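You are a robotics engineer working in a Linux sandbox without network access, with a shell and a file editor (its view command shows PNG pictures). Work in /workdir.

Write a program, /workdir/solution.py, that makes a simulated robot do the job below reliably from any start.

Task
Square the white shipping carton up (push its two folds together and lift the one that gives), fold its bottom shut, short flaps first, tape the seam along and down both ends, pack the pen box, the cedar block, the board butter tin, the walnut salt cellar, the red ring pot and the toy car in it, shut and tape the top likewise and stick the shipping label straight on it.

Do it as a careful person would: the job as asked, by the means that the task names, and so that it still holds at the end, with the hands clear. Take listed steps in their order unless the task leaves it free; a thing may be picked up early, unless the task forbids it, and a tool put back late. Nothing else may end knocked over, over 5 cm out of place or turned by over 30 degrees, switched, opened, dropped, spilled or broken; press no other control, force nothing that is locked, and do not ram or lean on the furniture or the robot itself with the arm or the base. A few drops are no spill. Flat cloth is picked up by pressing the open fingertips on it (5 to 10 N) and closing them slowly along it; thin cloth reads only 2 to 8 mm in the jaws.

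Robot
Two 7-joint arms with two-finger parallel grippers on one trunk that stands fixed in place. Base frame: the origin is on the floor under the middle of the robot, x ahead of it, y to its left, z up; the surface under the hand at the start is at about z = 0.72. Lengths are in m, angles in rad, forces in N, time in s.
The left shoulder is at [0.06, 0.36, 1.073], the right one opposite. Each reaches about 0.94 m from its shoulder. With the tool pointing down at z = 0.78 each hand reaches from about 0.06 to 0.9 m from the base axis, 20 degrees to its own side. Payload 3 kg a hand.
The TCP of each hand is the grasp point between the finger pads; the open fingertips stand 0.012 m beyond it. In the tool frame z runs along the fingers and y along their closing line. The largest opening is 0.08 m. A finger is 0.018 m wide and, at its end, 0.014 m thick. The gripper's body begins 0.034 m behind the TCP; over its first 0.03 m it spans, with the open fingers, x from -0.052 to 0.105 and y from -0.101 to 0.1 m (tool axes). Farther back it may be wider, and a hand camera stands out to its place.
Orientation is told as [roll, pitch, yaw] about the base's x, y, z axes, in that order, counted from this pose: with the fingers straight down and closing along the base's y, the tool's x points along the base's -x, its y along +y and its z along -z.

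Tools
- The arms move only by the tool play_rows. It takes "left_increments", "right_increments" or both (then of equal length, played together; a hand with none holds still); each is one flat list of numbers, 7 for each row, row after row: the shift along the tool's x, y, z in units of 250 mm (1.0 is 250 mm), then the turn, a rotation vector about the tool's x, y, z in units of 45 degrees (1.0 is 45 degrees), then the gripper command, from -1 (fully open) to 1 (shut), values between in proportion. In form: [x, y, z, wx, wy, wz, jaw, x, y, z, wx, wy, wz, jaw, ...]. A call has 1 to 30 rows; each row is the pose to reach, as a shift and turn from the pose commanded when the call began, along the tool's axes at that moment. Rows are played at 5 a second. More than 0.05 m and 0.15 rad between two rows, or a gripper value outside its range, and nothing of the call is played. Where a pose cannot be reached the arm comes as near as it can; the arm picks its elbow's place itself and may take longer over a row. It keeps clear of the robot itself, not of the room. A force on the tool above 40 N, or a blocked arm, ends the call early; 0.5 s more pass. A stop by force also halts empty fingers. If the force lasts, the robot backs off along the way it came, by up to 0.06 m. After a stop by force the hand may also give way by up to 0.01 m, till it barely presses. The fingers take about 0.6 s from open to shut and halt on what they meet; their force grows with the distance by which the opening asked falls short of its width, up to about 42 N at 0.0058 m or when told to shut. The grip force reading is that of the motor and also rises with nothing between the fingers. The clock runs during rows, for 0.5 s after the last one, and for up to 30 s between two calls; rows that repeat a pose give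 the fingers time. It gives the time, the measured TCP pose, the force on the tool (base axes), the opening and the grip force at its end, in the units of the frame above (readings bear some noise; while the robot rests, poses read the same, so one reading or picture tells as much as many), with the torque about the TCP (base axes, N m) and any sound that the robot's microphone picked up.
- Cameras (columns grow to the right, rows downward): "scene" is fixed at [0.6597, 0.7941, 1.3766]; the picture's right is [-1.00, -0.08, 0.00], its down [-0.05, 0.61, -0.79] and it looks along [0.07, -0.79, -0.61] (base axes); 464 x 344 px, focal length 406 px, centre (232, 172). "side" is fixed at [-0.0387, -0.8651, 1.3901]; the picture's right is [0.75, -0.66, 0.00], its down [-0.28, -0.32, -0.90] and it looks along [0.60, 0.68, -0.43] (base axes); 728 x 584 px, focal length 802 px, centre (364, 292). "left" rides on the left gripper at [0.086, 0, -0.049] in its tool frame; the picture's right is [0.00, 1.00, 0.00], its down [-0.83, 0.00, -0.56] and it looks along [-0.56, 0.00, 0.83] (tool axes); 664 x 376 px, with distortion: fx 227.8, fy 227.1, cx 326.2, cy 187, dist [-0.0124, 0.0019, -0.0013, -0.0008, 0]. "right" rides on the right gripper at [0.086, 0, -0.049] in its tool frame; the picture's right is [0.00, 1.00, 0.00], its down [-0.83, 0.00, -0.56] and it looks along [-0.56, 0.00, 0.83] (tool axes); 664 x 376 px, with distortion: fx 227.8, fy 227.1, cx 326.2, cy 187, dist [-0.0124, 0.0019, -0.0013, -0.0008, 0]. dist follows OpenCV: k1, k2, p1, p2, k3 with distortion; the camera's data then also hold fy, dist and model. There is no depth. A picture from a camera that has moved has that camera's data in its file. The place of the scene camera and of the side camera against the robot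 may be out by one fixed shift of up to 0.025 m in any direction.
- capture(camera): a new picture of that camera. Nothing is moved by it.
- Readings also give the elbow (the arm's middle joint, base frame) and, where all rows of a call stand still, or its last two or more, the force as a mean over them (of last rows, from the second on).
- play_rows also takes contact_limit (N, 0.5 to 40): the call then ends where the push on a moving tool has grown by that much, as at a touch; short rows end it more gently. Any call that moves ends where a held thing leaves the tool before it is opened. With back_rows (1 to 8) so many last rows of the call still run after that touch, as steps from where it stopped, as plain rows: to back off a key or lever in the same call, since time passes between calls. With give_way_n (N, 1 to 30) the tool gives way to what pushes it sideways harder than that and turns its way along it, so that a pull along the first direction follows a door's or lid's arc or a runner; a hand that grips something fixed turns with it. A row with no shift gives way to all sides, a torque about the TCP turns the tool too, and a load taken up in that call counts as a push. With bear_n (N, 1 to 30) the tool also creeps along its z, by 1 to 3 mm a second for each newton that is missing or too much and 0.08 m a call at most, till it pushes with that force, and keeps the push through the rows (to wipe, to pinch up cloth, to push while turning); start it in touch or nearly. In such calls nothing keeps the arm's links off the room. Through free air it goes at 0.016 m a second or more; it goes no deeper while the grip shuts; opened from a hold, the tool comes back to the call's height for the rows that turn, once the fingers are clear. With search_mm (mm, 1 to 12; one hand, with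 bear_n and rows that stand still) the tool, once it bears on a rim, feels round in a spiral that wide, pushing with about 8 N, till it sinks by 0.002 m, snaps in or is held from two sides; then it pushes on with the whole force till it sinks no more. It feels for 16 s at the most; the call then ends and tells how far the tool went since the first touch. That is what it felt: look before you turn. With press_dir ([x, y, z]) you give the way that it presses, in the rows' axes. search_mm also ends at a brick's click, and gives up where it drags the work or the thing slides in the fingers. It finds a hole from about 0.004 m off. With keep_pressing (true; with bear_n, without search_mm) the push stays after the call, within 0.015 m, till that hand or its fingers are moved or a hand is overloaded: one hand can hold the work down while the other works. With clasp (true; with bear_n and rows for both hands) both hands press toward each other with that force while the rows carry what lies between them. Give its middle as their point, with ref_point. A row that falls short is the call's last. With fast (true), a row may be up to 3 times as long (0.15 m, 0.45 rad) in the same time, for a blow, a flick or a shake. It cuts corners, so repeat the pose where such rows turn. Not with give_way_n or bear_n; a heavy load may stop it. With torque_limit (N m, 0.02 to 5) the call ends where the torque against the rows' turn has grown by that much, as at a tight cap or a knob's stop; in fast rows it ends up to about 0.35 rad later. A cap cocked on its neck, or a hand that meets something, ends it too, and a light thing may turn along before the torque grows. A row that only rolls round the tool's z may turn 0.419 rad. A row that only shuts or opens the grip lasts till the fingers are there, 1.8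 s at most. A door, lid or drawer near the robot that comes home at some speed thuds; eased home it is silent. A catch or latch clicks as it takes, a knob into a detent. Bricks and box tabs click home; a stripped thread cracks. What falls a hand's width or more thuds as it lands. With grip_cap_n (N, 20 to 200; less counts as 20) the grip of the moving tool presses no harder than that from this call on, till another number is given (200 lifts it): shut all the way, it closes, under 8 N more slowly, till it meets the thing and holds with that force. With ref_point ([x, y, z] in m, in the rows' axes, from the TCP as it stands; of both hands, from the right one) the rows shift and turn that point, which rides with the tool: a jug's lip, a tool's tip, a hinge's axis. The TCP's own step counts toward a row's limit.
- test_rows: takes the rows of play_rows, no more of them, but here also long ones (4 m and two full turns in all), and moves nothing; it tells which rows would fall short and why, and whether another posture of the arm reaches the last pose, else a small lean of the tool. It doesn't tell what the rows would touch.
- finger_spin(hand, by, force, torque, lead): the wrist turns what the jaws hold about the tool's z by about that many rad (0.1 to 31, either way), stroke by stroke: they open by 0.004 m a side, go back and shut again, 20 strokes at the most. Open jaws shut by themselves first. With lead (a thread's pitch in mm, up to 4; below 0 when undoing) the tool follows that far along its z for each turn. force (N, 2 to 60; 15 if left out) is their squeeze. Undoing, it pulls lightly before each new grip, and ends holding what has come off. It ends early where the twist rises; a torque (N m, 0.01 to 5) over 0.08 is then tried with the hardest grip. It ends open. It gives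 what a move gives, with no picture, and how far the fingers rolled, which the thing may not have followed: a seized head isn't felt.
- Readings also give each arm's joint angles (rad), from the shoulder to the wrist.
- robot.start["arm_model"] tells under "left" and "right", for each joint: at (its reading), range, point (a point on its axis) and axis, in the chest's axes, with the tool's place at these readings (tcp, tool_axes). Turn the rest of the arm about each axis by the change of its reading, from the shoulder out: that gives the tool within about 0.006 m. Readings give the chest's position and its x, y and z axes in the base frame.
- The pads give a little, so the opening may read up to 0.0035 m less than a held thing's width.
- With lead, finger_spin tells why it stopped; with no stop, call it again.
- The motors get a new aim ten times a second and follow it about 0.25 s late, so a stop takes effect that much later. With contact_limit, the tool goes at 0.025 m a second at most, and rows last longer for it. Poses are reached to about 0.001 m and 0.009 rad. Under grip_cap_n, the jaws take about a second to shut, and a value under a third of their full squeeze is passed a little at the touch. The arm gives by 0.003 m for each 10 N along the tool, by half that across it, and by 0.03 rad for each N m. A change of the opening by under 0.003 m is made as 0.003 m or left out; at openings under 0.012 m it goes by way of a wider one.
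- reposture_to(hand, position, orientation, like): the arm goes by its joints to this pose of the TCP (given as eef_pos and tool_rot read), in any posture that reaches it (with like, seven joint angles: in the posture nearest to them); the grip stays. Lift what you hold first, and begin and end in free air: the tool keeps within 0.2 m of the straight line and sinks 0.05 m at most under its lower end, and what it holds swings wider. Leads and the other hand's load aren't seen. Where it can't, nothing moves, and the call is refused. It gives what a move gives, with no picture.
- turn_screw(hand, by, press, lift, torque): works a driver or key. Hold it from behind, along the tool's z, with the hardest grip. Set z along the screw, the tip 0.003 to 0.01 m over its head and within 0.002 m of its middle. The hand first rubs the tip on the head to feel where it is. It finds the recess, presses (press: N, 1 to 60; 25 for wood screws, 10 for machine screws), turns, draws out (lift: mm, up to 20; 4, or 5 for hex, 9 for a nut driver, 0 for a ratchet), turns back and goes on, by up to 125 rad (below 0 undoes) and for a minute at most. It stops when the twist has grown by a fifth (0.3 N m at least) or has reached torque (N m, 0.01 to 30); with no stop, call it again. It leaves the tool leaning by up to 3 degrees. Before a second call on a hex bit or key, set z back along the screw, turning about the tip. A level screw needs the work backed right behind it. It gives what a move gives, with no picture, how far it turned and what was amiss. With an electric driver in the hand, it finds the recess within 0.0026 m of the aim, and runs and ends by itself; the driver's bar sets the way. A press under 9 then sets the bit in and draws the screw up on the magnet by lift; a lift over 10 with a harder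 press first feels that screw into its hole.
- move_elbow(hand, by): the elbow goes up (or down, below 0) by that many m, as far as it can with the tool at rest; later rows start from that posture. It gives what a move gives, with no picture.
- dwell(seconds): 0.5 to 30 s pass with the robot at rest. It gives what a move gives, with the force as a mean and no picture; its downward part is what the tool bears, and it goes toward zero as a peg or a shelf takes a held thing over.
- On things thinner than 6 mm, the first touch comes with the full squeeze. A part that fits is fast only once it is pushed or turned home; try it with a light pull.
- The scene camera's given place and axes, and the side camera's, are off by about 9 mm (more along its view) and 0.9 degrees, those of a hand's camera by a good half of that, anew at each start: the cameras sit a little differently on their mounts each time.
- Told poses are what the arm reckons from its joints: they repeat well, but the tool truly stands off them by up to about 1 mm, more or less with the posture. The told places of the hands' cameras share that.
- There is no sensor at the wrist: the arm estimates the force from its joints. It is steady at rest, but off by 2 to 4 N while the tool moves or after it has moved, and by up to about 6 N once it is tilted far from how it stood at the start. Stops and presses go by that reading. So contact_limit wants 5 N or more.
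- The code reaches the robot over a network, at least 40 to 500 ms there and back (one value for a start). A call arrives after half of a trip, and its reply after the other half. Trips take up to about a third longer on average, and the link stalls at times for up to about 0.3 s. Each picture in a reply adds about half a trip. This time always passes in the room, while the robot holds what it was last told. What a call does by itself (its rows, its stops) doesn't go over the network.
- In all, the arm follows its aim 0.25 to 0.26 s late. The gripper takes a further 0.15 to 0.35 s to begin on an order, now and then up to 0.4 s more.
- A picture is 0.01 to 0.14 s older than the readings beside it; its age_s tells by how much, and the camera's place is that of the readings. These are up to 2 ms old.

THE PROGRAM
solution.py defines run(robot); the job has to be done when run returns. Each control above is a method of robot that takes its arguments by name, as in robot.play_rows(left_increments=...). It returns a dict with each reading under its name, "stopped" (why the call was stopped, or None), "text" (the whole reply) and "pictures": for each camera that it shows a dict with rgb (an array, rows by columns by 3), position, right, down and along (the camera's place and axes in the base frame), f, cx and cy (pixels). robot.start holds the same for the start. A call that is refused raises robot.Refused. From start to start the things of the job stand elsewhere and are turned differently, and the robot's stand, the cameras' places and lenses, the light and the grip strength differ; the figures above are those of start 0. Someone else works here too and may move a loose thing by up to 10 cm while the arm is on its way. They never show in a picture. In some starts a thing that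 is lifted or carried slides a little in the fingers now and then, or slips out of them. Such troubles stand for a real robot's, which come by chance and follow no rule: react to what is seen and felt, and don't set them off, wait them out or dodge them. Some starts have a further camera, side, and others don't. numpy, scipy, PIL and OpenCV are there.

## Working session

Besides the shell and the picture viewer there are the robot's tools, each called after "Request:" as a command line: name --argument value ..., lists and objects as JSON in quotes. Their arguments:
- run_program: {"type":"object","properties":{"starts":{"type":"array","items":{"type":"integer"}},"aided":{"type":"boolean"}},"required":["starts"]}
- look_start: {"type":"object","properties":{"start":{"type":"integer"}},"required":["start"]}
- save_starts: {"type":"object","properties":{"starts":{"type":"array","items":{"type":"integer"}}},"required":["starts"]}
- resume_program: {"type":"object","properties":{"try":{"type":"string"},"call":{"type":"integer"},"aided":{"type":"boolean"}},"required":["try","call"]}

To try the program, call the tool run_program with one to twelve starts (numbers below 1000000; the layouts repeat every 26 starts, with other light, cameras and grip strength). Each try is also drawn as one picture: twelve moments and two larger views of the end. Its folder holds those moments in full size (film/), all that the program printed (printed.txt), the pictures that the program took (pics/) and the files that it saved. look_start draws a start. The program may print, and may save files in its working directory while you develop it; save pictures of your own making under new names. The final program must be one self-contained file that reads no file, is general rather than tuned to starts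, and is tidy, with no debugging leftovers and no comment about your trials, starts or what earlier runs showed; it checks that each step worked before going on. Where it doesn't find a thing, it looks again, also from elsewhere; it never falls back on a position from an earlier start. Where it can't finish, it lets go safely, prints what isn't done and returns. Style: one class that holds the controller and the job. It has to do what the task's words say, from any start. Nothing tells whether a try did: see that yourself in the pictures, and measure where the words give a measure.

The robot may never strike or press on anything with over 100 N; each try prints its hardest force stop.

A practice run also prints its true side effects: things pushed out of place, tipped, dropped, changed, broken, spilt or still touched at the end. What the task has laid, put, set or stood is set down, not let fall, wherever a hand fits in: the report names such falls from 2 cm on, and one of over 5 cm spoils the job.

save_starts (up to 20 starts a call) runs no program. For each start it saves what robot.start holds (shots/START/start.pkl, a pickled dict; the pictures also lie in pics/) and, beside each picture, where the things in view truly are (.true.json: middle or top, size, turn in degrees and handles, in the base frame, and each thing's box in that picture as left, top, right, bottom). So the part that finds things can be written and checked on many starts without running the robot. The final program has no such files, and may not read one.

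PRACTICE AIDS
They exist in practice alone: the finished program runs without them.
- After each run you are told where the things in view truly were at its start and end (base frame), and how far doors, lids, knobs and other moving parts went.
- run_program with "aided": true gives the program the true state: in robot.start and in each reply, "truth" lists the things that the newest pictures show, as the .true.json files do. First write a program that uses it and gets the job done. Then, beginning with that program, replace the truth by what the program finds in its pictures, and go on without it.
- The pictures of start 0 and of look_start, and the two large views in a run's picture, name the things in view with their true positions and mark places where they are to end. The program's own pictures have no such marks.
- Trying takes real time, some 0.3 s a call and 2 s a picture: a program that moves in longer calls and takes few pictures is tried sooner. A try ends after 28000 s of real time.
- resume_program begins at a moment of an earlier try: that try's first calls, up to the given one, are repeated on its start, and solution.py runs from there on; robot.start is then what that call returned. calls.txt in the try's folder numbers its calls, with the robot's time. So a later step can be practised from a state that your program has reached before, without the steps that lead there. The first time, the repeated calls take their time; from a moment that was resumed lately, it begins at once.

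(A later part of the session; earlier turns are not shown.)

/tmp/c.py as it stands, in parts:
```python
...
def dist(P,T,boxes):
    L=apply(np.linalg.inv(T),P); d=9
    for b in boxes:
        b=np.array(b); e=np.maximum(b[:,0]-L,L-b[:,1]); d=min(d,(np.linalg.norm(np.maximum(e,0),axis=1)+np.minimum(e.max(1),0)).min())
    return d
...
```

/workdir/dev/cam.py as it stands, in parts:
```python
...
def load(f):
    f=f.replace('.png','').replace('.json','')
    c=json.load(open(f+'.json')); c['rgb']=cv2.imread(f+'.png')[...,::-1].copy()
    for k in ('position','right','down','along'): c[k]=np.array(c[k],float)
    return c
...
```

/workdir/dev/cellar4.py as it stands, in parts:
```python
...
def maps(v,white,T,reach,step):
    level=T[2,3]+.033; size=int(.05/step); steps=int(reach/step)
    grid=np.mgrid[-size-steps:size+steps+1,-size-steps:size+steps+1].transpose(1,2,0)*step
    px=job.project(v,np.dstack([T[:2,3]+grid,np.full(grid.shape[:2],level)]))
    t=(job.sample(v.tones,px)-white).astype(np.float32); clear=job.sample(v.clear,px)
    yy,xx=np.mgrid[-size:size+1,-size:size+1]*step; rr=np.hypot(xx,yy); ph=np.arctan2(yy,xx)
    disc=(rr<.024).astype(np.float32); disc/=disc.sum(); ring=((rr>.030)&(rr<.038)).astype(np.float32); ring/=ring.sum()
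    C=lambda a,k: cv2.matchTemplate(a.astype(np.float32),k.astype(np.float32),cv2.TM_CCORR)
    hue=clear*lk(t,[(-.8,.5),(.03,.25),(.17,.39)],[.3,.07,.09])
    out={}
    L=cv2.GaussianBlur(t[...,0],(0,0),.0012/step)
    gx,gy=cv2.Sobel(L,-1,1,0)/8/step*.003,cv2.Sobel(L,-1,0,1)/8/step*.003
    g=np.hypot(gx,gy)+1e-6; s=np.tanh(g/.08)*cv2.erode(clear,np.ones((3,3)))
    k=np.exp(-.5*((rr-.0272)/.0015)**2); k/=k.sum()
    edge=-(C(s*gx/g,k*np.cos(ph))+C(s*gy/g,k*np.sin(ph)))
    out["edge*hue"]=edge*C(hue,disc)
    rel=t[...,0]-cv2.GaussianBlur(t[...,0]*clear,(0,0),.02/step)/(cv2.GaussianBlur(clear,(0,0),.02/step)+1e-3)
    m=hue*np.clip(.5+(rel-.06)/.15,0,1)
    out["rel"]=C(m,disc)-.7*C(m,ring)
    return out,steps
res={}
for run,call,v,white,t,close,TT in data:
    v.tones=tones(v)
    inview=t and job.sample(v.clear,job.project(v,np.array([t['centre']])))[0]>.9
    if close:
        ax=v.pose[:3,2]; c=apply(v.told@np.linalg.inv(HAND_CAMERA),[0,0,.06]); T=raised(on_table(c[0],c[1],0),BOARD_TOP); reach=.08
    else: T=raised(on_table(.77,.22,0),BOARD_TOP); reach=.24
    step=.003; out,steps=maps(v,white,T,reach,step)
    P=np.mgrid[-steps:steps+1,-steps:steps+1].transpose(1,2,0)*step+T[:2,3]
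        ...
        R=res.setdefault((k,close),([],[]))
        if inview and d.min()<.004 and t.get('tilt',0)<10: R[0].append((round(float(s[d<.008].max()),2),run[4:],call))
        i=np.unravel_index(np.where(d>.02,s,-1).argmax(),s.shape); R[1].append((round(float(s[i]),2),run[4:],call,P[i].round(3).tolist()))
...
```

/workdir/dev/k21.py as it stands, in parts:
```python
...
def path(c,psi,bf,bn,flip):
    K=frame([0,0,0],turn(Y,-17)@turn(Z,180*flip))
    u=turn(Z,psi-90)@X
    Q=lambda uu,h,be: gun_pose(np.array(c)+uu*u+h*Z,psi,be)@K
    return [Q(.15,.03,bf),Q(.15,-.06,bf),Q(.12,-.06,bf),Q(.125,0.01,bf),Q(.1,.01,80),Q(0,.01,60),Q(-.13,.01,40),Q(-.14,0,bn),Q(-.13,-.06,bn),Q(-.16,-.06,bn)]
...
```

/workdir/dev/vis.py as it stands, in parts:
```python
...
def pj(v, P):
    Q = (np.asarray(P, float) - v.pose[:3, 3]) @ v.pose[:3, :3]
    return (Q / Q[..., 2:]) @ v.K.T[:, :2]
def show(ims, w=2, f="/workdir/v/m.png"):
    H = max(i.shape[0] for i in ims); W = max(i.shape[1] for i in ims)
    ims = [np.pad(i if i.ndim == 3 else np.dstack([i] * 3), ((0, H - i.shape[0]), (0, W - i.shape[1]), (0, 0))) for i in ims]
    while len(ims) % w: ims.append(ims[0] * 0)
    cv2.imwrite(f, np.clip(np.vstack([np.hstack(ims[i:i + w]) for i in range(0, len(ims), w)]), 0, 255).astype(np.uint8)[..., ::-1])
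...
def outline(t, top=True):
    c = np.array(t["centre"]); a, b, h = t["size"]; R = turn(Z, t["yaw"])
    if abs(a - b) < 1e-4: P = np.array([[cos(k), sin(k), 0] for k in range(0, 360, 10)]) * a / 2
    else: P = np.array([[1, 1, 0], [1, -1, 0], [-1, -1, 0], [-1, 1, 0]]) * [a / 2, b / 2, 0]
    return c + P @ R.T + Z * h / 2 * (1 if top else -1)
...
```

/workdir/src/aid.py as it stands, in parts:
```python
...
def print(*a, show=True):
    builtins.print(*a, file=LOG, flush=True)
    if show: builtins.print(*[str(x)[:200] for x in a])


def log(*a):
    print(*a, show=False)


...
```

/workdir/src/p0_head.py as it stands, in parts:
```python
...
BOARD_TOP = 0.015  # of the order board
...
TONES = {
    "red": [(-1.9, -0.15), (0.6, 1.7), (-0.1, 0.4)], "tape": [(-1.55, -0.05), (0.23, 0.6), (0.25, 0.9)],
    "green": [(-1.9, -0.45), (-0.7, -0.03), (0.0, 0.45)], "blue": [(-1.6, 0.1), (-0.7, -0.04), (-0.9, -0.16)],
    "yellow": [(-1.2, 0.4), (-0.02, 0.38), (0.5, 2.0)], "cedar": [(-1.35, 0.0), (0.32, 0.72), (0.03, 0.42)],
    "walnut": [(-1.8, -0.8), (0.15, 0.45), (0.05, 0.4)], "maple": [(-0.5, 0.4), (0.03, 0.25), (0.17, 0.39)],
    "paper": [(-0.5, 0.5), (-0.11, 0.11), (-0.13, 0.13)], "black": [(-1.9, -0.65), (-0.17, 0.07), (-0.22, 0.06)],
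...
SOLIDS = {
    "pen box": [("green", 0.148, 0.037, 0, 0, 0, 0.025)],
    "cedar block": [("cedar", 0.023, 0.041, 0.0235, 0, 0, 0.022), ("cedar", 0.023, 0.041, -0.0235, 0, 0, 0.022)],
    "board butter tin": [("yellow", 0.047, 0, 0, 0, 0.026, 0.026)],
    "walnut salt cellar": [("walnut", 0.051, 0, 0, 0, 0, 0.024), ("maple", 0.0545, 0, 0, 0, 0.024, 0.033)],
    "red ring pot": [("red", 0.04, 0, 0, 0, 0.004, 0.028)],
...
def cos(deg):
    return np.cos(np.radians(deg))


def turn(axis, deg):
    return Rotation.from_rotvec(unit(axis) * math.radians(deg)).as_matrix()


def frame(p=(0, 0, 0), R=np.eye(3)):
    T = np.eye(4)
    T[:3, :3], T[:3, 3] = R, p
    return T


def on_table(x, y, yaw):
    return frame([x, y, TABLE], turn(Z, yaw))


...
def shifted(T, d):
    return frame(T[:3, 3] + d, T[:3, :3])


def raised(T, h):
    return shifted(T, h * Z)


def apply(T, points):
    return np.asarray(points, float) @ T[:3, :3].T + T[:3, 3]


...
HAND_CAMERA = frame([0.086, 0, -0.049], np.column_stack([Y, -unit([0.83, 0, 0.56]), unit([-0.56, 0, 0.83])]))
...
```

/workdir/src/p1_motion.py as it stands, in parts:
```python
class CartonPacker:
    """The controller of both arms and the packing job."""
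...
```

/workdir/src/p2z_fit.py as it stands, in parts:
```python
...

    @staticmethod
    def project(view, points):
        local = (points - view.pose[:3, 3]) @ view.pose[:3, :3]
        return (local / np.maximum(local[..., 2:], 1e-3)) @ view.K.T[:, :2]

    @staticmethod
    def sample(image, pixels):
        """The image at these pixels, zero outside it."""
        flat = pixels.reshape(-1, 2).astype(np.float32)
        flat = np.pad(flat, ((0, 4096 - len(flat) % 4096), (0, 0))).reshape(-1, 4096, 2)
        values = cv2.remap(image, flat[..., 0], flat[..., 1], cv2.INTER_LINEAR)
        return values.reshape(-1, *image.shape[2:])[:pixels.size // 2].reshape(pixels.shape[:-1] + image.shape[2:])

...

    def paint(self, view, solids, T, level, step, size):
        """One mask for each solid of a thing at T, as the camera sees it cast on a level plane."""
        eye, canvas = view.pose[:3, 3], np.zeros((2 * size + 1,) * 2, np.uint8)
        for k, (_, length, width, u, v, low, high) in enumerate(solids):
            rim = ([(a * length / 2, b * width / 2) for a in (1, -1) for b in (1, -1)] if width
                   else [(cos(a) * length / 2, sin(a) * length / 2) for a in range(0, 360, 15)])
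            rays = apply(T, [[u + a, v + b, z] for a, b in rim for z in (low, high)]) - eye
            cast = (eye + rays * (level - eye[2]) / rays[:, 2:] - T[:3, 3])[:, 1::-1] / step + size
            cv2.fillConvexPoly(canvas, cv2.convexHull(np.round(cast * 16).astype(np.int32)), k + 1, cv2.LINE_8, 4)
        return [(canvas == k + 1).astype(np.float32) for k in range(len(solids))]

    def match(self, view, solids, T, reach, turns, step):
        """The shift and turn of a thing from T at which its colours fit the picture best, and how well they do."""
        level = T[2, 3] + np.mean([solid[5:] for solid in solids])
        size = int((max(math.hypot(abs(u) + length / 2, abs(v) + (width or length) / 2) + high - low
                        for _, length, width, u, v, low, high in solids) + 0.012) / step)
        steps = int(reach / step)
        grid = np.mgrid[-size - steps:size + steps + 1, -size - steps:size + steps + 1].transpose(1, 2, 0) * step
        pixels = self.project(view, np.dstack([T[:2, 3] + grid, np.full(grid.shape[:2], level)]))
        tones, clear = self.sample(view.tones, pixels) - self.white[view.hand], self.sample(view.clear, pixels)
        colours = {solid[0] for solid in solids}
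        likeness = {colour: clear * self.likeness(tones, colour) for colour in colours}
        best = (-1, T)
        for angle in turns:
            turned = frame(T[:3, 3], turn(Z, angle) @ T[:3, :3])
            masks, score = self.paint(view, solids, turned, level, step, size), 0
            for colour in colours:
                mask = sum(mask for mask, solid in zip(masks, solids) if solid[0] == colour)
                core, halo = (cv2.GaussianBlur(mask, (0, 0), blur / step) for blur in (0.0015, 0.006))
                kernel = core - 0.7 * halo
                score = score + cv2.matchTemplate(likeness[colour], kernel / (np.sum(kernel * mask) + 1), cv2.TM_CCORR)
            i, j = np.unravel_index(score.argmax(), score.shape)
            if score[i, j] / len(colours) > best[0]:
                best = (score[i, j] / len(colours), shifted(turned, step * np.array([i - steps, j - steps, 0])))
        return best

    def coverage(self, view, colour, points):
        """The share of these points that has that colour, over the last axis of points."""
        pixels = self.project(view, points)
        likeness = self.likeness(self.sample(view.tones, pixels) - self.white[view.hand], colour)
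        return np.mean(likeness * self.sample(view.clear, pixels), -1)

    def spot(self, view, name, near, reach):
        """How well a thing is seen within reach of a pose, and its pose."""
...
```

```bash
cd /workdir && python3 - <<'E'
import re
p="src/p2z_fit.py"; s=open(p).read()
old=s[s.index("    @staticmethod\n    def likeness"):s.index("    def paint(")]
new='''    @staticmethod
    def likeness(tones, colour):
        low, high = np.transpose(TONES[colour])
        inside = np.minimum(tones[..., :len(low)] - low, high - tones[..., :len(low)]) / [0.3, 0.07, 0.09, 0.15][:len(low)]
        return np.prod(np.clip(0.5 + inside, 0, 1), -1).astype(np.float32)

'''
s=s.replace(old,new)
s=s.replace('''        colours = {solid[0] for solid in solids}
''','''        light, weight = (cv2.GaussianBlur(image, (0, 0), 0.02 / step) for image in (tones[..., 0] * clear, clear))
        tones = np.dstack([tones, tones[..., 0] - light / (weight + 0.001)])
        colours = {solid[0] for solid in solids}
''')
s=s.replace('''            masks, score = self.paint(view, solids, turned, level, step, size), 0
''','''            masks, score = self.paint(view, solids, turned, level, step, size), 1
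''')
s=s.replace('''                score = score + cv2.matchTemplate(likeness[colour], kernel / (np.sum(kernel * mask) + 1), cv2.TM_CCORR)
            i, j = np.unravel_index(score.argmax(), score.shape)
            if score[i, j] / len(colours) > best[0]:
                best = (score[i, j] / len(colours), shifted(turned, step * np.array([i - steps, j - steps, 0])))
''','''                fit = cv2.matchTemplate(likeness[colour], kernel / (np.sum(kernel * mask) + 1), cv2.TM_CCORR)
                score = score * np.maximum(fit, 0) ** (1 / len(colours))
            i, j = np.unravel_index(score.argmax(), score.shape)
            if score[i, j] > best[0]:
                best = (score[i, j], shifted(turned, step * np.array([i - steps, j - steps, 0])))
''')
open(p,"w").write(s)
E
cat > dev/cellar5.py <<'E'
import sys; sys.path.insert(0,'/workdir/dev')
from vis import *
data=pickle.load(open("/workdir/dev/goodviews.pkl","rb"))
job=CartonPacker.__new__(CartonPacker); name="walnut salt cellar"
def tones(v):
    r_, g_, b_ = np.log(v.rgb.astype(np.float32) + 12).transpose(2, 0, 1); return np.dstack([(r_ + g_ + b_) / 3, r_ - g_, g_ - b_])
for d in data: d[2].tones=tones(d[2])
def evaluate(name,every=1,verbose=True):
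  res={}
  for run,call,v,white,t,close,TT in data[::every]:
    job.white={'left':white}; t=TT.get(name)
    inview=t and job.sample(v.clear,job.project(v,np.array([t['centre']])))[0]>.9 and t['centre'][1]>.08 and t.get('tilt',0)<10
    if close: c=apply(v.told@np.linalg.inv(HAND_CAMERA),[0,0,.06]); T=raised(on_table(c[0],c[1],-90),BOARD_TOP); reach=.06
    else: T=raised(on_table(.77,.22,-90),BOARD_TOP); reach=.24
    R=res.setdefault(close,([],[],[])); clear=v.clear
    if inview and math.dist(T[:2,3],t['centre'][:2])<(.03 if close else .3):
        s,P=job.spot(v,name,T,reach); R[0].append((round(float(s),2),run[4:],call)); R[2].append(P[:2,3]-t['centre'][:2])
    if t:
        hull=cv2.convexHull(pj(v,np.vstack([outline(t,True),outline(t,False)])).clip(-2000,2000).astype(np.int32))
        m=np.zeros(clear.shape,np.uint8); cv2.fillConvexPoly(m,hull,1); v.clear=clear*(1-cv2.dilate(m,np.ones((5,5))))
    s,P=job.spot(v,name,T,reach); v.clear=clear; R[1].append((round(float(s),2),run[4:],call,P[:2,3].round(3).tolist()))
  for k,(a,b,e) in res.items():
    e=np.array(e)*1000; print(name,"close" if k else "lookout",len(a),"median",np.median([x[0] for x in a]),"err",e.mean(0).round(1),"max",np.linalg.norm(e,axis=1).max().round(1),"true",sorted(a)[:3],"false",sorted(b)[::-1][:3 if verbose else 1])
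if __name__=="__main__":
  for maple,walnut in [([(-0.5, 0.4), (0.03, 0.25), (0.17, 0.39)],[(-1.8, -0.8), (0.15, 0.45), (0.05, 0.4)]),
                     ([(-0.8, 0.6), (0.03, 0.25), (0.17, 0.39),(0.1,2)],[(-1.9, -0.6), (0.15, 0.45), (0.05, 0.4),(-2,-.25)]),
                     ([(-0.8, 0.6), (0.03, 0.25), (0.17, 0.39),(0.15,2)],[(-1.9, -0.6), (0.2, 0.5), (0.05, 0.35),(-2,-.3)])]:
    TONES["maple"],TONES["walnut"]=maple,walnut; print(maple,walnut); evaluate(name)
E
time python3 dev/cellar5.py
```

```text
[(-0.5, 0.4), (0.03, 0.25), (0.17, 0.39)] [(-1.8, -0.8), (0.15, 0.45), (0.05, 0.4)]
walnut salt cellar lookout 91 median 0.88 err [ 4.  -4.5] max 214.4 true [(0.46, 'start1', 546), (0.51, 'start1', 511), (0.55, 'start1', 476)] false [(0.94, 'start6', 419, [0.676, 0.204]), (0.91, 'start6', 361, [0.676, 0.21]), (0.77, 'start6', 393, [0.69, 0.221])]
walnut salt cellar close 14 median 0.955 err [-0.4 -0. ] max 2.4 true [(0.9, 'start1', 294), (0.91, 'start6', 364), (0.93, 'start1', 256)] false [(0.66, 'start8', 483, [0.731, 0.224]), (0.64, 'start1', 294, [0.824, 0.23]), (0.59, 'start8', 463, [0.718, 0.21])]
[(-0.8, 0.6), (0.03, 0.25), (0.17, 0.39), (0.1, 2)] [(-1.9, -0.6), (0.15, 0.45), (0.05, 0.4), (-2, -0.25)]
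walnut salt cellar lookout 91 median 0.88 err [ 3.5 -4.3] max 206.0 true [(0.29, 'start1', 546), (0.32, 'start1', 511), (0.33, 'start1', 476)] false [(0.81, 'start4', 269, [0.689, 0.228]), (0.52, 'start7', 216, [0.691, 0.226]), (0.49, 'start0', 215, [0.69, 0.229])]
walnut salt cellar close 14 median 0.855 err [-0.5  0. ] max 1.9 true [(0.75, 'start6', 364), (0.82, 'start1', 256), (0.82, 'start5', 289)] false [(0.54, 'start1', 294, [0.823, 0.229]), (0.37, 'start8', 483, [0.728, 0.24]), (0.36, 'start4', 272, [0.685, 0.226])]
[(-0.8, 0.6), (0.03, 0.25), (0.17, 0.39), (0.15, 2)] [(-1.9, -0.6), (0.2, 0.5), (0.05, 0.35), (-2, -0.3)]
walnut salt cellar lookout 91 median 0.83 err [ 3.5 -4. ] max 192.0 true [(0.14, 'start1', 546), (0.17, 'start1', 476), (0.19, 'start1', 511)] false [(0.32, 'start6', 230, [0.693, 0.215]), (0.31, 'start6', 297, [0.692, 0.213]), (0.31, 'start6', 254, [0.694, 0.216])]
walnut salt cellar close 14 median 0.785 err [-0.8 -0.3] max 2.2 true [(0.66, 'start6', 364), (0.73, 'start1', 256), (0.74, 'start5', 289)] false [(0.4, 'start1', 294, [0.822, 0.229]), (0.3, 'start8', 437, [0.76, 0.262]), (0.28, 'start6', 239, [0.701, 0.222])]
real	0m23.409s
user	0m23.000s
sys	0m0.576s
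```

```bash
cd /workdir && python3 - <<'E'
s=open("dev/cellar4.py").read()
s=s.replace('''    out["rel"]=C(m,disc)-.7*C(m,ring)
''','''    out["rel"]=C(m,disc)-.7*C(m,ring)
    out["edge*rel"]=np.sqrt(np.maximum(out["rel"],0)*np.maximum(edge,0))
    inner=((rr>.018)&(rr<.025)).astype(np.float32); outer=((rr>.029)&(rr<.036)).astype(np.float32)
    sect=[]
    for a in range(0,360,45):
        w=np.cos(ph-math.radians(a))>cos(25)
        sect.append(np.tanh((C(L,inner*w/(inner*w).sum())-C(L,outer*w/(outer*w).sum()))/.15))
    sect=np.sort(sect,0); out["sectors"]=sect[:5].mean(0)*C(hue,disc)
    out.pop("rel"); out.pop("edge*hue")
''')
s=s.replace("if inview and d.min()<.004","if inview and (not close or math.dist(T[:2,3],t['centre'][:2])<.03) and d.min()<.004")
open("dev/cellar4.py","w").write(s)
E
python3 dev/cellar4.py
```

```text
('edge*rel', False) 91 median 0.94 
  true [(0.66, 'start1', 511), (0.67, 'start1', 476), (0.67, 'start1', 546), (0.89, 'start6', 329), (0.89, 'start6', 361), (0.9, 'start6', 297)] 
  false [(0.59, 'start3', 254, [0.836, 0.235]), (0.58, 'start8', 254, [0.851, 0.238]), (0.57, 'start6', 254, [0.794, 0.232]), (0.56, 'start5', 371, [0.776, 0.235])]
('sectors', False) 91 median 0.99 
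  true [(0.82, 'start1', 511), (0.82, 'start1', 546), (0.83, 'start1', 476), (0.94, 'start3', 379), (0.94, 'start8', 380), (0.95, 'start5', 436)] 
  false [(0.73, 'start6', 297, [0.629, 0.169]), (0.73, 'start6', 218, [0.629, 0.178]), (0.72, 'start6', 254, [0.629, 0.178]), (0.72, 'start6', 233, [0.629, 0.178])]
('edge*rel', True) 14 median 0.78 
  true [(0.57, 'start8', 383), (0.6, 'start5', 472), (0.61, 'start8', 410), (0.71, 'start3', 382), (0.74, 'start6', 364), (0.76, 'start5', 289)] 
  false [(0.67, 'start1', 256, [0.862, 0.245]), (0.6, 'start1', 294, [0.848, 0.243]), (0.58, 'start1', 323, [0.802, 0.205]), (0.58, 'start1', 312, [0.859, 0.198])]
('sectors', True) 14 median 0.845 
  true [(0.7, 'start5', 289), (0.71, 'start1', 256), (0.75, 'start8', 257), (0.77, 'start3', 257), (0.79, 'start5', 472), (0.81, 'start6', 364)] 
  false [(0.95, 'start1', 256, [0.865, 0.245]), (0.86, 'start8', 257, [0.85, 0.242]), (0.83, 'start5', 289, [0.859, 0.244]), (0.83, 'start3', 257, [0.852, 0.241])]
```

```bash
cd /workdir && cat > dev/cellar6.py <<'E'
import sys; sys.path.insert(0,'/workdir/dev')
from vis import *
data=pickle.load(open("/workdir/dev/goodviews.pkl","rb")); ims=[]
job=CartonPacker.__new__(CartonPacker)
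for run,call,v,white,t,close,TT in data:
    if (run[4:],call) in [('start1',476),('start1',256),('start1',294),('start8',383),('start6',254),('start1',220)]:
        print(run,call,t['centre'],t.get('tilt'))
        r_, g_, b_ = np.log(v.rgb.astype(np.float32) + 12).transpose(2, 0, 1); T=np.dstack([(r_ + g_ + b_) / 3, r_ - g_, g_ - b_])-white
        uv=pj(v,t['centre']).astype(int); w=110 if close else 55
        P=lambda a: cv2.resize(np.pad(a,((200,200),(200,200),(0,0)))[uv[1]+200-w:uv[1]+200+w,uv[0]+200-w:uv[0]+200+w].astype(np.float32),(220,220),interpolation=cv2.INTER_CUBIC)
        ims.append(np.vstack([P(v.rgb)*1.3,P(np.dstack([(T[...,2]-.15)/.35*255]*3))]))
show(ims,6)
E
python3 dev/cellar6.py
```

```text
065_start1 220 [0.843, 0.179, 0.753] 0
065_start1 256 [0.843, 0.179, 0.753] 0
065_start1 294 [0.843, 0.179, 0.753] 0
065_start1 476 [0.605, 0.388, 0.738] 0
065_start6 254 [0.774, 0.173, 0.753] 0
065_start8 383 [0.793, 0.389, 0.738] 0
```

View /workdir/v/m.png

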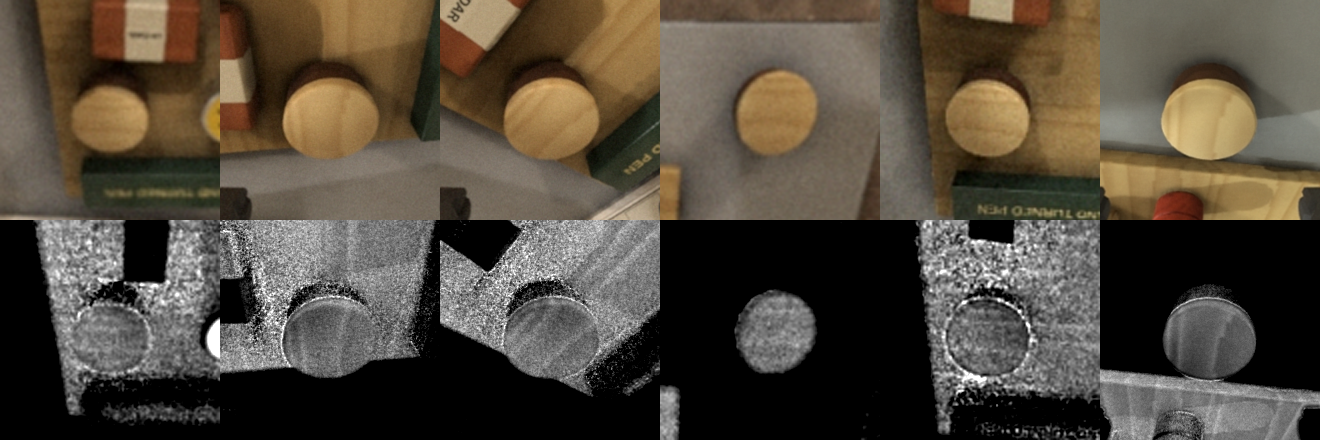

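```bash
cd /workdir && python3 - <<'E'
p="src/p2z_fit.py"; s=open(p).read()
old=s[s.index("    @staticmethod\n    def likeness"):s.index("    def paint(")]
new='''    @staticmethod
    def likeness(tones, colour):
        low, high = np.transpose(TONES[colour])
        inside = np.minimum(tones - low, high - tones) / [0.3, 0.07, 0.09]
        return np.prod(np.clip(0.5 + inside, 0, 1), -1).astype(np.float32)

    @staticmethod
    def edge_directions(image, step, faint):
        """Cosine and sine of twice the edges' angles, fading where the change over a millimetre is faint."""
        smooth = cv2.GaussianBlur(np.float32(image), (0, 0), 0.0012 / step)
        gx, gy = (np.atleast_3d(cv2.Sobel(smooth, -1, dx, 1 - dx)) / (8000 * step) for dx in (1, 0))
        xx, yy, xy = (gx * gx).sum(2), (gy * gy).sum(2), (gx * gy).sum(2)
        return np.dstack([xx - yy, 2 * xy]) / (xx + yy + faint ** 2)[..., None]

'''
s=s.replace(old,new)
old=s[s.index("        light, weight = (cv2"):s.index("    def coverage(")]
new='''        colours = {solid[0] for solid in solids}
        likeness = {colour: clear * self.likeness(tones, colour) for colour in colours}
        best = (-1, T)
        for angle in turns:
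            turned = frame(T[:3, 3], turn(Z, angle) @ T[:3, :3])
            masks, score = self.paint(view, solids, turned, level, step, size), 0
            for colour in colours:
                mask = sum(mask for mask, solid in zip(masks, solids) if solid[0] == colour)
                core, halo = (cv2.GaussianBlur(mask, (0, 0), blur / step) for blur in (0.0015, 0.006))
                kernel = core - 0.7 * halo
                fit = cv2.matchTemplate(likeness[colour], kernel / (np.sum(kernel * mask) + 1), cv2.TM_CCORR)
                score = score + fit / len(colours)
            if len(turns) == 1:  # a round thing has to show its rim as well
                rim = self.edge_directions(masks[-1], step, 1)
                edges = self.edge_directions(tones * [1, 2, 2], step, FAINT) * clear[..., None]
                score = score * np.maximum(cv2.matchTemplate(edges, rim / np.linalg.norm(rim, axis=2).sum(), cv2.TM_CCORR), 0) ** POWER
            i, j = np.unravel_index(score.argmax(), score.shape)
            if score[i, j] > best[0]:
                best = (score[i, j], shifted(turned, step * np.array([i - steps, j - steps, 0])))
        return best

'''
s=s.replace(old,new)
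open(p,"w").write(s)
s=open("dev/cellar5.py").read()
s=s[:s.index('if __name__')]+'''if __name__=="__main__":
  for faint,power,maple,sol in [(.02,1,(-.8,.6),1),(.01,1,(-.8,.6),1),(.015,1,(-1.1,.6),1),(.015,1,(-.6,.6),1),(.015,1,(-.8,.6),2)]:
    M["FAINT"],M["POWER"]=faint,power; TONES["maple"][0]=maple
    SOLIDS[name]=[("walnut", 0.051, 0, 0, 0, 0, 0.024), ("maple", 0.0545, 0, 0, 0, 0.024, 0.033)][2-sol:]
    print(faint,power,maple,sol); evaluate(name)
'''
open("dev/cellar5.py","w").write(s)
E
time python3 dev/cellar5.py | sed 's/walnut salt cellar//; s/start//g'
```

```text
0.02 1 (-0.8, 0.6) 1
 lookout 91 median 0.84 err [-0.2  0.3] max 4.2 true [(0.69, '6', 329), (0.7, '6', 361), (0.71, '6', 297)] false [(0.33, '8', 283, [0.885, 0.153]), (0.32, '5', 315, [0.892, 0.158]), (0.3, '8', 272, [0.684, 0.176])]
 close 14 median 0.88 err [-0.5 -0.5] max 2.6 true [(0.81, '6', 364), (0.85, '0', 339), (0.86, '1', 256)] false [(0.3, '8', 383, [0.814, 0.32]), (0.3, '3', 257, [0.851, 0.243]), (0.3, '1', 256, [0.863, 0.246])]
0.01 1 (-0.8, 0.6) 1
 lookout 91 median 0.86 err [-0.1  0.3] max 4.2 true [(0.72, '6', 329), (0.73, '6', 297), (0.73, '6', 361)] false [(0.35, '8', 233, [0.68, 0.178]), (0.35, '3', 230, [0.669, 0.171]), (0.34, '8', 283, [0.68, 0.179])]
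 close 14 median 0.895 err [-0.5 -0.5] max 2.6 true [(0.82, '6', 364), (0.86, '0', 339), (0.87, '1', 294)] false [(0.38, '3', 257, [0.802, 0.238]), (0.34, '8', 383, [0.814, 0.32]), (0.34, '0', 311, [0.779, 0.26])]
0.015 1 (-1.1, 0.6) 1
 lookout 91 median 0.81 err [-0.2  0.2] max 3.5 true [(0.69, '6', 329), (0.7, '6', 361), (0.71, '6', 297)] false [(0.33, '8', 283, [0.684, 0.176]), (0.33, '8', 254, [0.684, 0.176]), (0.33, '5', 315, [0.892, 0.158])]
 close 14 median 0.84 err [-0.5 -0.6] max 2.6 true [(0.79, '6', 364), (0.82, '0', 339), (0.82, '5', 289)] false [(0.32, '8', 383, [0.814, 0.32]), (0.32, '3', 257, [0.851, 0.244]), (0.31, '3', 382, [0.803, 0.314])]
0.015 1 (-0.6, 0.6) 1
 lookout 91 median 0.86 err [-0.1  0.4] max 4.2 true [(0.74, '6', 329), (0.75, '6', 297), (0.75, '6', 361)] false [(0.32, '8', 283, [0.684, 0.176]), (0.32, '8', 254, [0.684, 0.176]), (0.31, '8', 272, [0.68, 0.178])]
 close 14 median 0.9 err [-0.6 -0.5] max 2.6 true [(0.83, '6', 364), (0.88, '0', 339), (0.88, '5', 289)] false [(0.31, '8', 383, [0.814, 0.32]), (0.31, '3', 257, [0.851, 0.244]), (0.3, '1', 256, [0.863, 0.25])]
0.015 1 (-0.8, 0.6) 2
 lookout 91 median 0.8 err [-0.3  0.6] max 4.3 true [(0.64, '1', 476), (0.66, '1', 511), (0.67, '1', 546)] false [(0.19, '1', 537, [0.752, 0.281]), (0.19, '1', 502, [0.752, 0.281]), (0.18, '1', 288, [0.76, 0.269])]
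 close 14 median 0.9 err [-0.6 -0.2] max 2.1 true [(0.83, '1', 294), (0.84, '6', 364), (0.85, '1', 256)] false [(0.21, '8', 318, [0.749, 0.17]), (0.19, '3', 318, [0.734, 0.166]), (0.17, '8', 483, [0.746, 0.23])]
real	0m32.489s
user	0m32.300s
sys	0m0.358s
```

```bash
cd /workdir && sed -i 's/step, FAINT)/step, 0.015)/; s/, 0) \*\* POWER/, 0)/' src/p2z_fit.py && sed -i 's/"maple": \[(-0.5, 0.4)/"maple": [(-0.8, 0.6)/' src/p0_head.py && python3 - <<'E' | sed 's/start//g'
import sys; sys.path.insert(0,'/workdir/dev')
import cellar5
for n in ["board butter tin","red ring pot"]: cellar5.evaluate(n,1,False)
for n in ["pen box","cedar block","toy car"]: cellar5.evaluate(n,2,False)
E
```

```text
board butter tin lookout 83 median 0.95 err [-0.4  0.2] max 3.0 true [(0.91, '1', 217), (0.91, '1', 220), (0.91, '1', 223)] false [(0.01, '5', 268, [0.839, 0.184])]
board butter tin close 13 median 0.97 err [-0.8  0.5] max 3.3 true [(0.92, '5', 439), (0.93, '5', 271), (0.94, '3', 350)] false [(0.0, '8', 483, [0.647, 0.149])]
red ring pot lookout 105 median 0.93 err [-0.7  0.3] max 2.9 true [(0.85, '1', 476), (0.86, '1', 511), (0.86, '1', 546)] false [(0.0, '8', 480, [0.507, -0.043])]
red ring pot close 6 median 0.935 err [-0.2 -0.5] max 1.4 true [(0.92, '6', 396), (0.92, '7', 250), (0.93, '3', 414)] false [(0.01, '5', 439, [0.701, 0.394])]
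pen box lookout 48 median 0.89 err [-0.   0.1] max 3.0 true [(0.84, '1', 320), (0.86, '6', 221), (0.86, '7', 216)] false [(0.46, '1', 537, [1.024, -0.043])]
pen box close 5 median 0.88 err [-1.6 -1.4] max 3.7 true [(0.87, '5', 318), (0.87, '5', 374), (0.88, '6', 268)] false [(0.06, '6', 300, [0.703, 0.105])]
cedar block lookout 43 median 0.79 err [-0.6  0.4] max 2.1 true [(0.67, '1', 320), (0.67, '1', 353), (0.72, '7', 309)] false [(0.18, '1', 511, [0.749, 0.281])]
cedar block close 4 median 0.58 err [-1.6 -0.6] max 3.1 true [(0.55, '6', 300), (0.58, '5', 407), (0.58, '8', 318)] false [(0.37, '1', 479, [0.764, 0.281])]
toy car lookout 38 median 0.99 err [-0.5 -0.2] max 3.8 true [(0.93, '1', 537), (0.94, '1', 467), (0.94, '1', 511)] false [(0.0, '8', 457, [0.507, -0.043])]
toy car close 4 median 0.975 err [-1.5  0.3] max 2.6 true [(0.97, '5', 531), (0.97, '5', 553), (0.98, '6', 422)] false [(0.0, '8', 483, [0.647, 0.149])]
```

```bash
cd /workdir && python3 - <<'E'
import sys; sys.path.insert(0,'/workdir/dev')
from cellar5 import *
ims=[]
for run,call,v,white,t,close,TT in data:
    t=TT.get("cedar block")
    if not t: continue
    c=apply(v.told@np.linalg.inv(HAND_CAMERA),[0,0,.06])
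    if (close and math.dist(c[:2],t['centre'][:2])<.03) or (not close and call<221 and call>213):
        job.white={'left':white}; R=turn(Z,t['yaw'])
        P=np.array([t['centre']+R@[s*a,b,.011] for s in (1,-1) for a in np.linspace(.016,.031,5) for b in np.linspace(-.016,.016,7)])
        x=job.sample(v.tones,job.project(v,P))-white
        s,T=job.spot(v,"cedar block",raised(on_table(*t['centre'][:2],-90),BOARD_TOP),.02)
        print(run[4:],call,close,round(s,2),np.percentile(x,[10,50,90],axis=0).round(2).T.tolist())
        if close and len(ims)<4:
            uv=pj(v,t['centre']).astype(int); w=110; P=lambda a: np.pad(a,((200,200),(200,200),(0,0)))[uv[1]+200-w:uv[1]+200+w,uv[0]+200-w:uv[0]+200+w].astype(np.float32)
            ims.append(np.vstack([P(v.rgb)*1.3,P(np.dstack([job.likeness(v.tones-white,"cedar")*255]*3))]))
show(ims,4)
E
```

```text
start0 215 False 0.82 [[-0.89, -0.77, -0.7], [0.46, 0.48, 0.5], [0.33, 0.36, 0.38]]
start0 370 True 0.57 [[-0.85, -0.74, -0.65], [0.45, 0.47, 0.5], [0.31, 0.33, 0.36]]
start4 396 True 0.63 [[-0.68, -0.6, -0.54], [0.43, 0.46, 0.48], [0.28, 0.32, 0.36]]
start7 216 False 0.73 [[-0.85, -0.74, -0.64], [0.42, 0.49, 0.51], [0.32, 0.37, 0.43]]
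start7 343 True 0.59 [[-0.91, -0.71, -0.57], [0.4, 0.47, 0.51], [0.24, 0.32, 0.37]]
start1 217 False 0.77 [[-0.89, -0.85, -0.8], [0.44, 0.48, 0.51], [0.31, 0.35, 0.4]]
start1 220 False 0.77 [[-0.88, -0.83, -0.77], [0.43, 0.48, 0.51], [0.32, 0.35, 0.4]]
start1 356 True 0.59 [[-0.89, -0.78, -0.71], [0.43, 0.46, 0.48], [0.27, 0.31, 0.35]]
start3 218 False 0.84 [[-0.94, -0.78, -0.69], [0.41, 0.47, 0.49], [0.3, 0.34, 0.36]]
start3 318 True 0.59 [[-1.04, -0.86, -0.78], [0.43, 0.47, 0.49], [0.29, 0.32, 0.35]]
start5 407 True 0.57 [[-1.0, -0.87, -0.79], [0.43, 0.47, 0.49], [0.3, 0.34, 0.4]]
start6 218 False 0.79 [[-0.91, -0.78, -0.7], [0.44, 0.47, 0.51], [0.29, 0.33, 0.38]]
start6 300 True 0.55 [[-0.98, -0.86, -0.78], [0.42, 0.47, 0.5], [0.28, 0.32, 0.39]]
start8 218 False 0.83 [[-0.84, -0.74, -0.7], [0.45, 0.47, 0.49], [0.33, 0.36, 0.37]]
start8 318 True 0.58 [[-0.93, -0.8, -0.75], [0.46, 0.47, 0.49], [0.32, 0.34, 0.36]]
```

View /workdir/v/m.png

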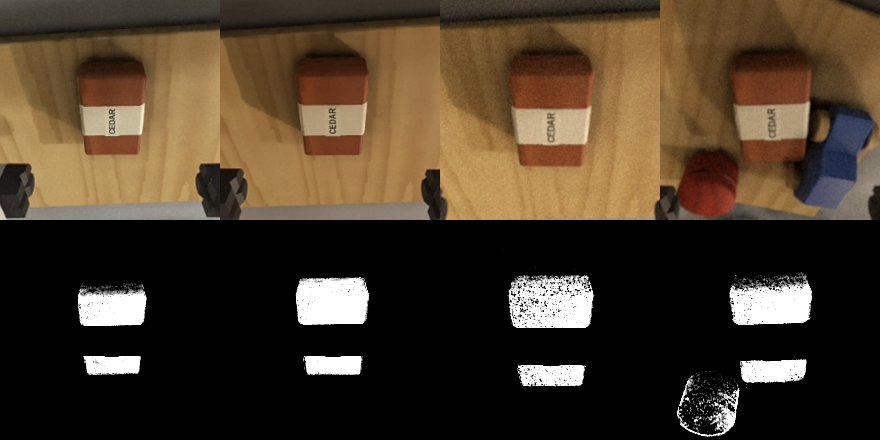

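```bash
cd /workdir && python3 - <<'E'
import re
p="src/p0_head.py"; s=open(p).read()
s=s.replace('''("cedar", 0.023, 0.041, -0.0235, 0, 0, 0.022)],''','''("cedar", 0.023, 0.041, -0.0235, 0, 0, 0.022),
                    ("paper", 0.024, 0.041, 0, 0, 0.022, 0.022)],''').replace('"cedar": [(-1.35, 0.0)','"cedar": [(-1.65, 0.0)')
open(p,"w").write(s)
E
python3 - <<'E' | sed 's/start//g'
import sys; sys.path.insert(0,'/workdir/dev')
import cellar5
cellar5.evaluate("cedar block",1,True)
E
awk '/^== 10 /,/^== 12 /' runs/065_start1/log.txt | grep -E "spot (cedar|toy|red)|While|STOP|thud|put_down:31[5-7]" | cut -c1-150 | uniq -w 28
```

```text
cedar block lookout 85 median 0.86 err [-2.1  0.6] max 3.4 true [(0.79, '5', 304), (0.79, '5', 315), (0.8, '1', 253)] false [(0.47, '4', 435, [0.986, 0.1]), (0.47, '4', 424, [0.986, 0.099]), (0.47, '4', 331, [0.985, 0.1])]
cedar block close 8 median 0.85 err [-1.4  0.4] max 3.2 true [(0.8, '5', 407), (0.84, '0', 370), (0.85, '3', 318)] false [(0.46, '6', 239, [0.728, 0.323]), (0.44, '8', 239, [0.799, 0.338]), (0.44, '4', 438, [0.753, 0.137])]
   spot cedar block 0.77 [0.776  0.2057 0.735 ] -94.8 ([0.777, 0.206, 0.746], -93.0, 0)
   spot red ring pot 0.96 [0.758  0.2762 0.735 ] -90.0 ([0.758, 0.276, 0.752], -90.0, 0)
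   spot toy car 0.98 [0.6823 0.2267 0.735 ] -86.7 ([0.683, 0.227, 0.752], -86.0, 0)
[247 474s] put_down:315 | l [0.701,0.386,0.765] e[0.7,-0.3,0.3] F[-1,1,1] g0.0533 
[248 475s] put_down:316 | l [0.7,0.386,0.746] e[0.5,0.0,1.5] F[-1,1,4] g0.0533 
[249 477s] put_down:317 | l [0.7,0.386,0.745] e[-0.1,-0.1,-0.3] F[-2,2,3] g0.0775 
   STOP 259 stopped in row 1 (left hand): the force on the tool changed by as much as was asked; the commanded pose now lies on the row's line, as far
While trying to pack the pen box: stopped in row 1 (left hand): the force on the tool changed by as much as was asked; the commanded pose now lies on 
   spot cedar block 0.77 [0.7722 0.2057 0.735 ] -92.5 ([0.772, 0.206, 0.746], -93.0, 0)
   spot red ring pot 0.97 [0.758  0.2762 0.735 ] -50.0 ([0.758, 0.276, 0.752], -90.0, 0)
   spot toy car 0.99 [0.683  0.2267 0.735 ] -86.8 ([0.683, 0.227, 0.752], -86.0, 0)
[303 546s] put_down:315 | l [0.603,0.393,0.77] e[0.1,0.3,0.4] F[-2,1,2] g0.0539 
[304 548s] put_down:316 | l [0.603,0.393,0.752] e[0.1,0.4,1.8] F[-1,1,6] g0.0539 
[305 550s] put_down:317 | l [0.603,0.393,0.752] e[0.1,0.3,1.8] F[0,1,2] g0.0778 
   spot cedar block 0.67 [0.734  0.2005 0.735 ] -72.0 ([0.734, 0.2, 0.746], -70.0, 0)
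   spot cedar block 0.59 [0.7333 0.199  0.735 ] -70.2 ([0.734, 0.2, 0.746], -70.0, 0)
```

```bash
cd /workdir && for n in "tape gun" "shipping label"; do grep -h "spot $n" runs/06[3-5]_start*/log.txt | awk '{print $4}' | sort -n | awk '{a[NR]=$1} END{print a[1],a[2],a[3],a[int(NR/2)],a[NR],NR}'; done; grep -h -B2 -A3 "thud" runs/06[45]_start*/log.txt | grep -E "thud|STOP" | cut -c1-190
```

```text
0.56 0.59 0.6 0.93 0.95 51
0.88 0.89 0.89 0.9 0.92 12
HEARD 326 pack the pen box thud
[326 619s] set_down:1140 | l [0.821,0.199,0.952] e[0.0,0.0,0.0] F[0,1,0] g0.0244 thud
   STOP 326 stopped in row 7 (left hand): the held thing left the tool; the commanded pose is now the measured one 
HEARD 418 pack the walnut salt cellar thud, thud
[418 753s] set_down:1140 | l [0.775,0.296,0.952] e[0.0,0.0,0.0] F[-1,0,0] g0.0296 thud, thud
   STOP 418 stopped in row 9 (left hand): the held thing left the tool; the commanded pose is now the measured one 
HEARD 419 pack the walnut salt cellar thud
[419 754s] put_down:312 | l [0.775,0.296,0.952] e[0.2,-0.1,0.0] F[0,0,0] g0.0000 thud
```

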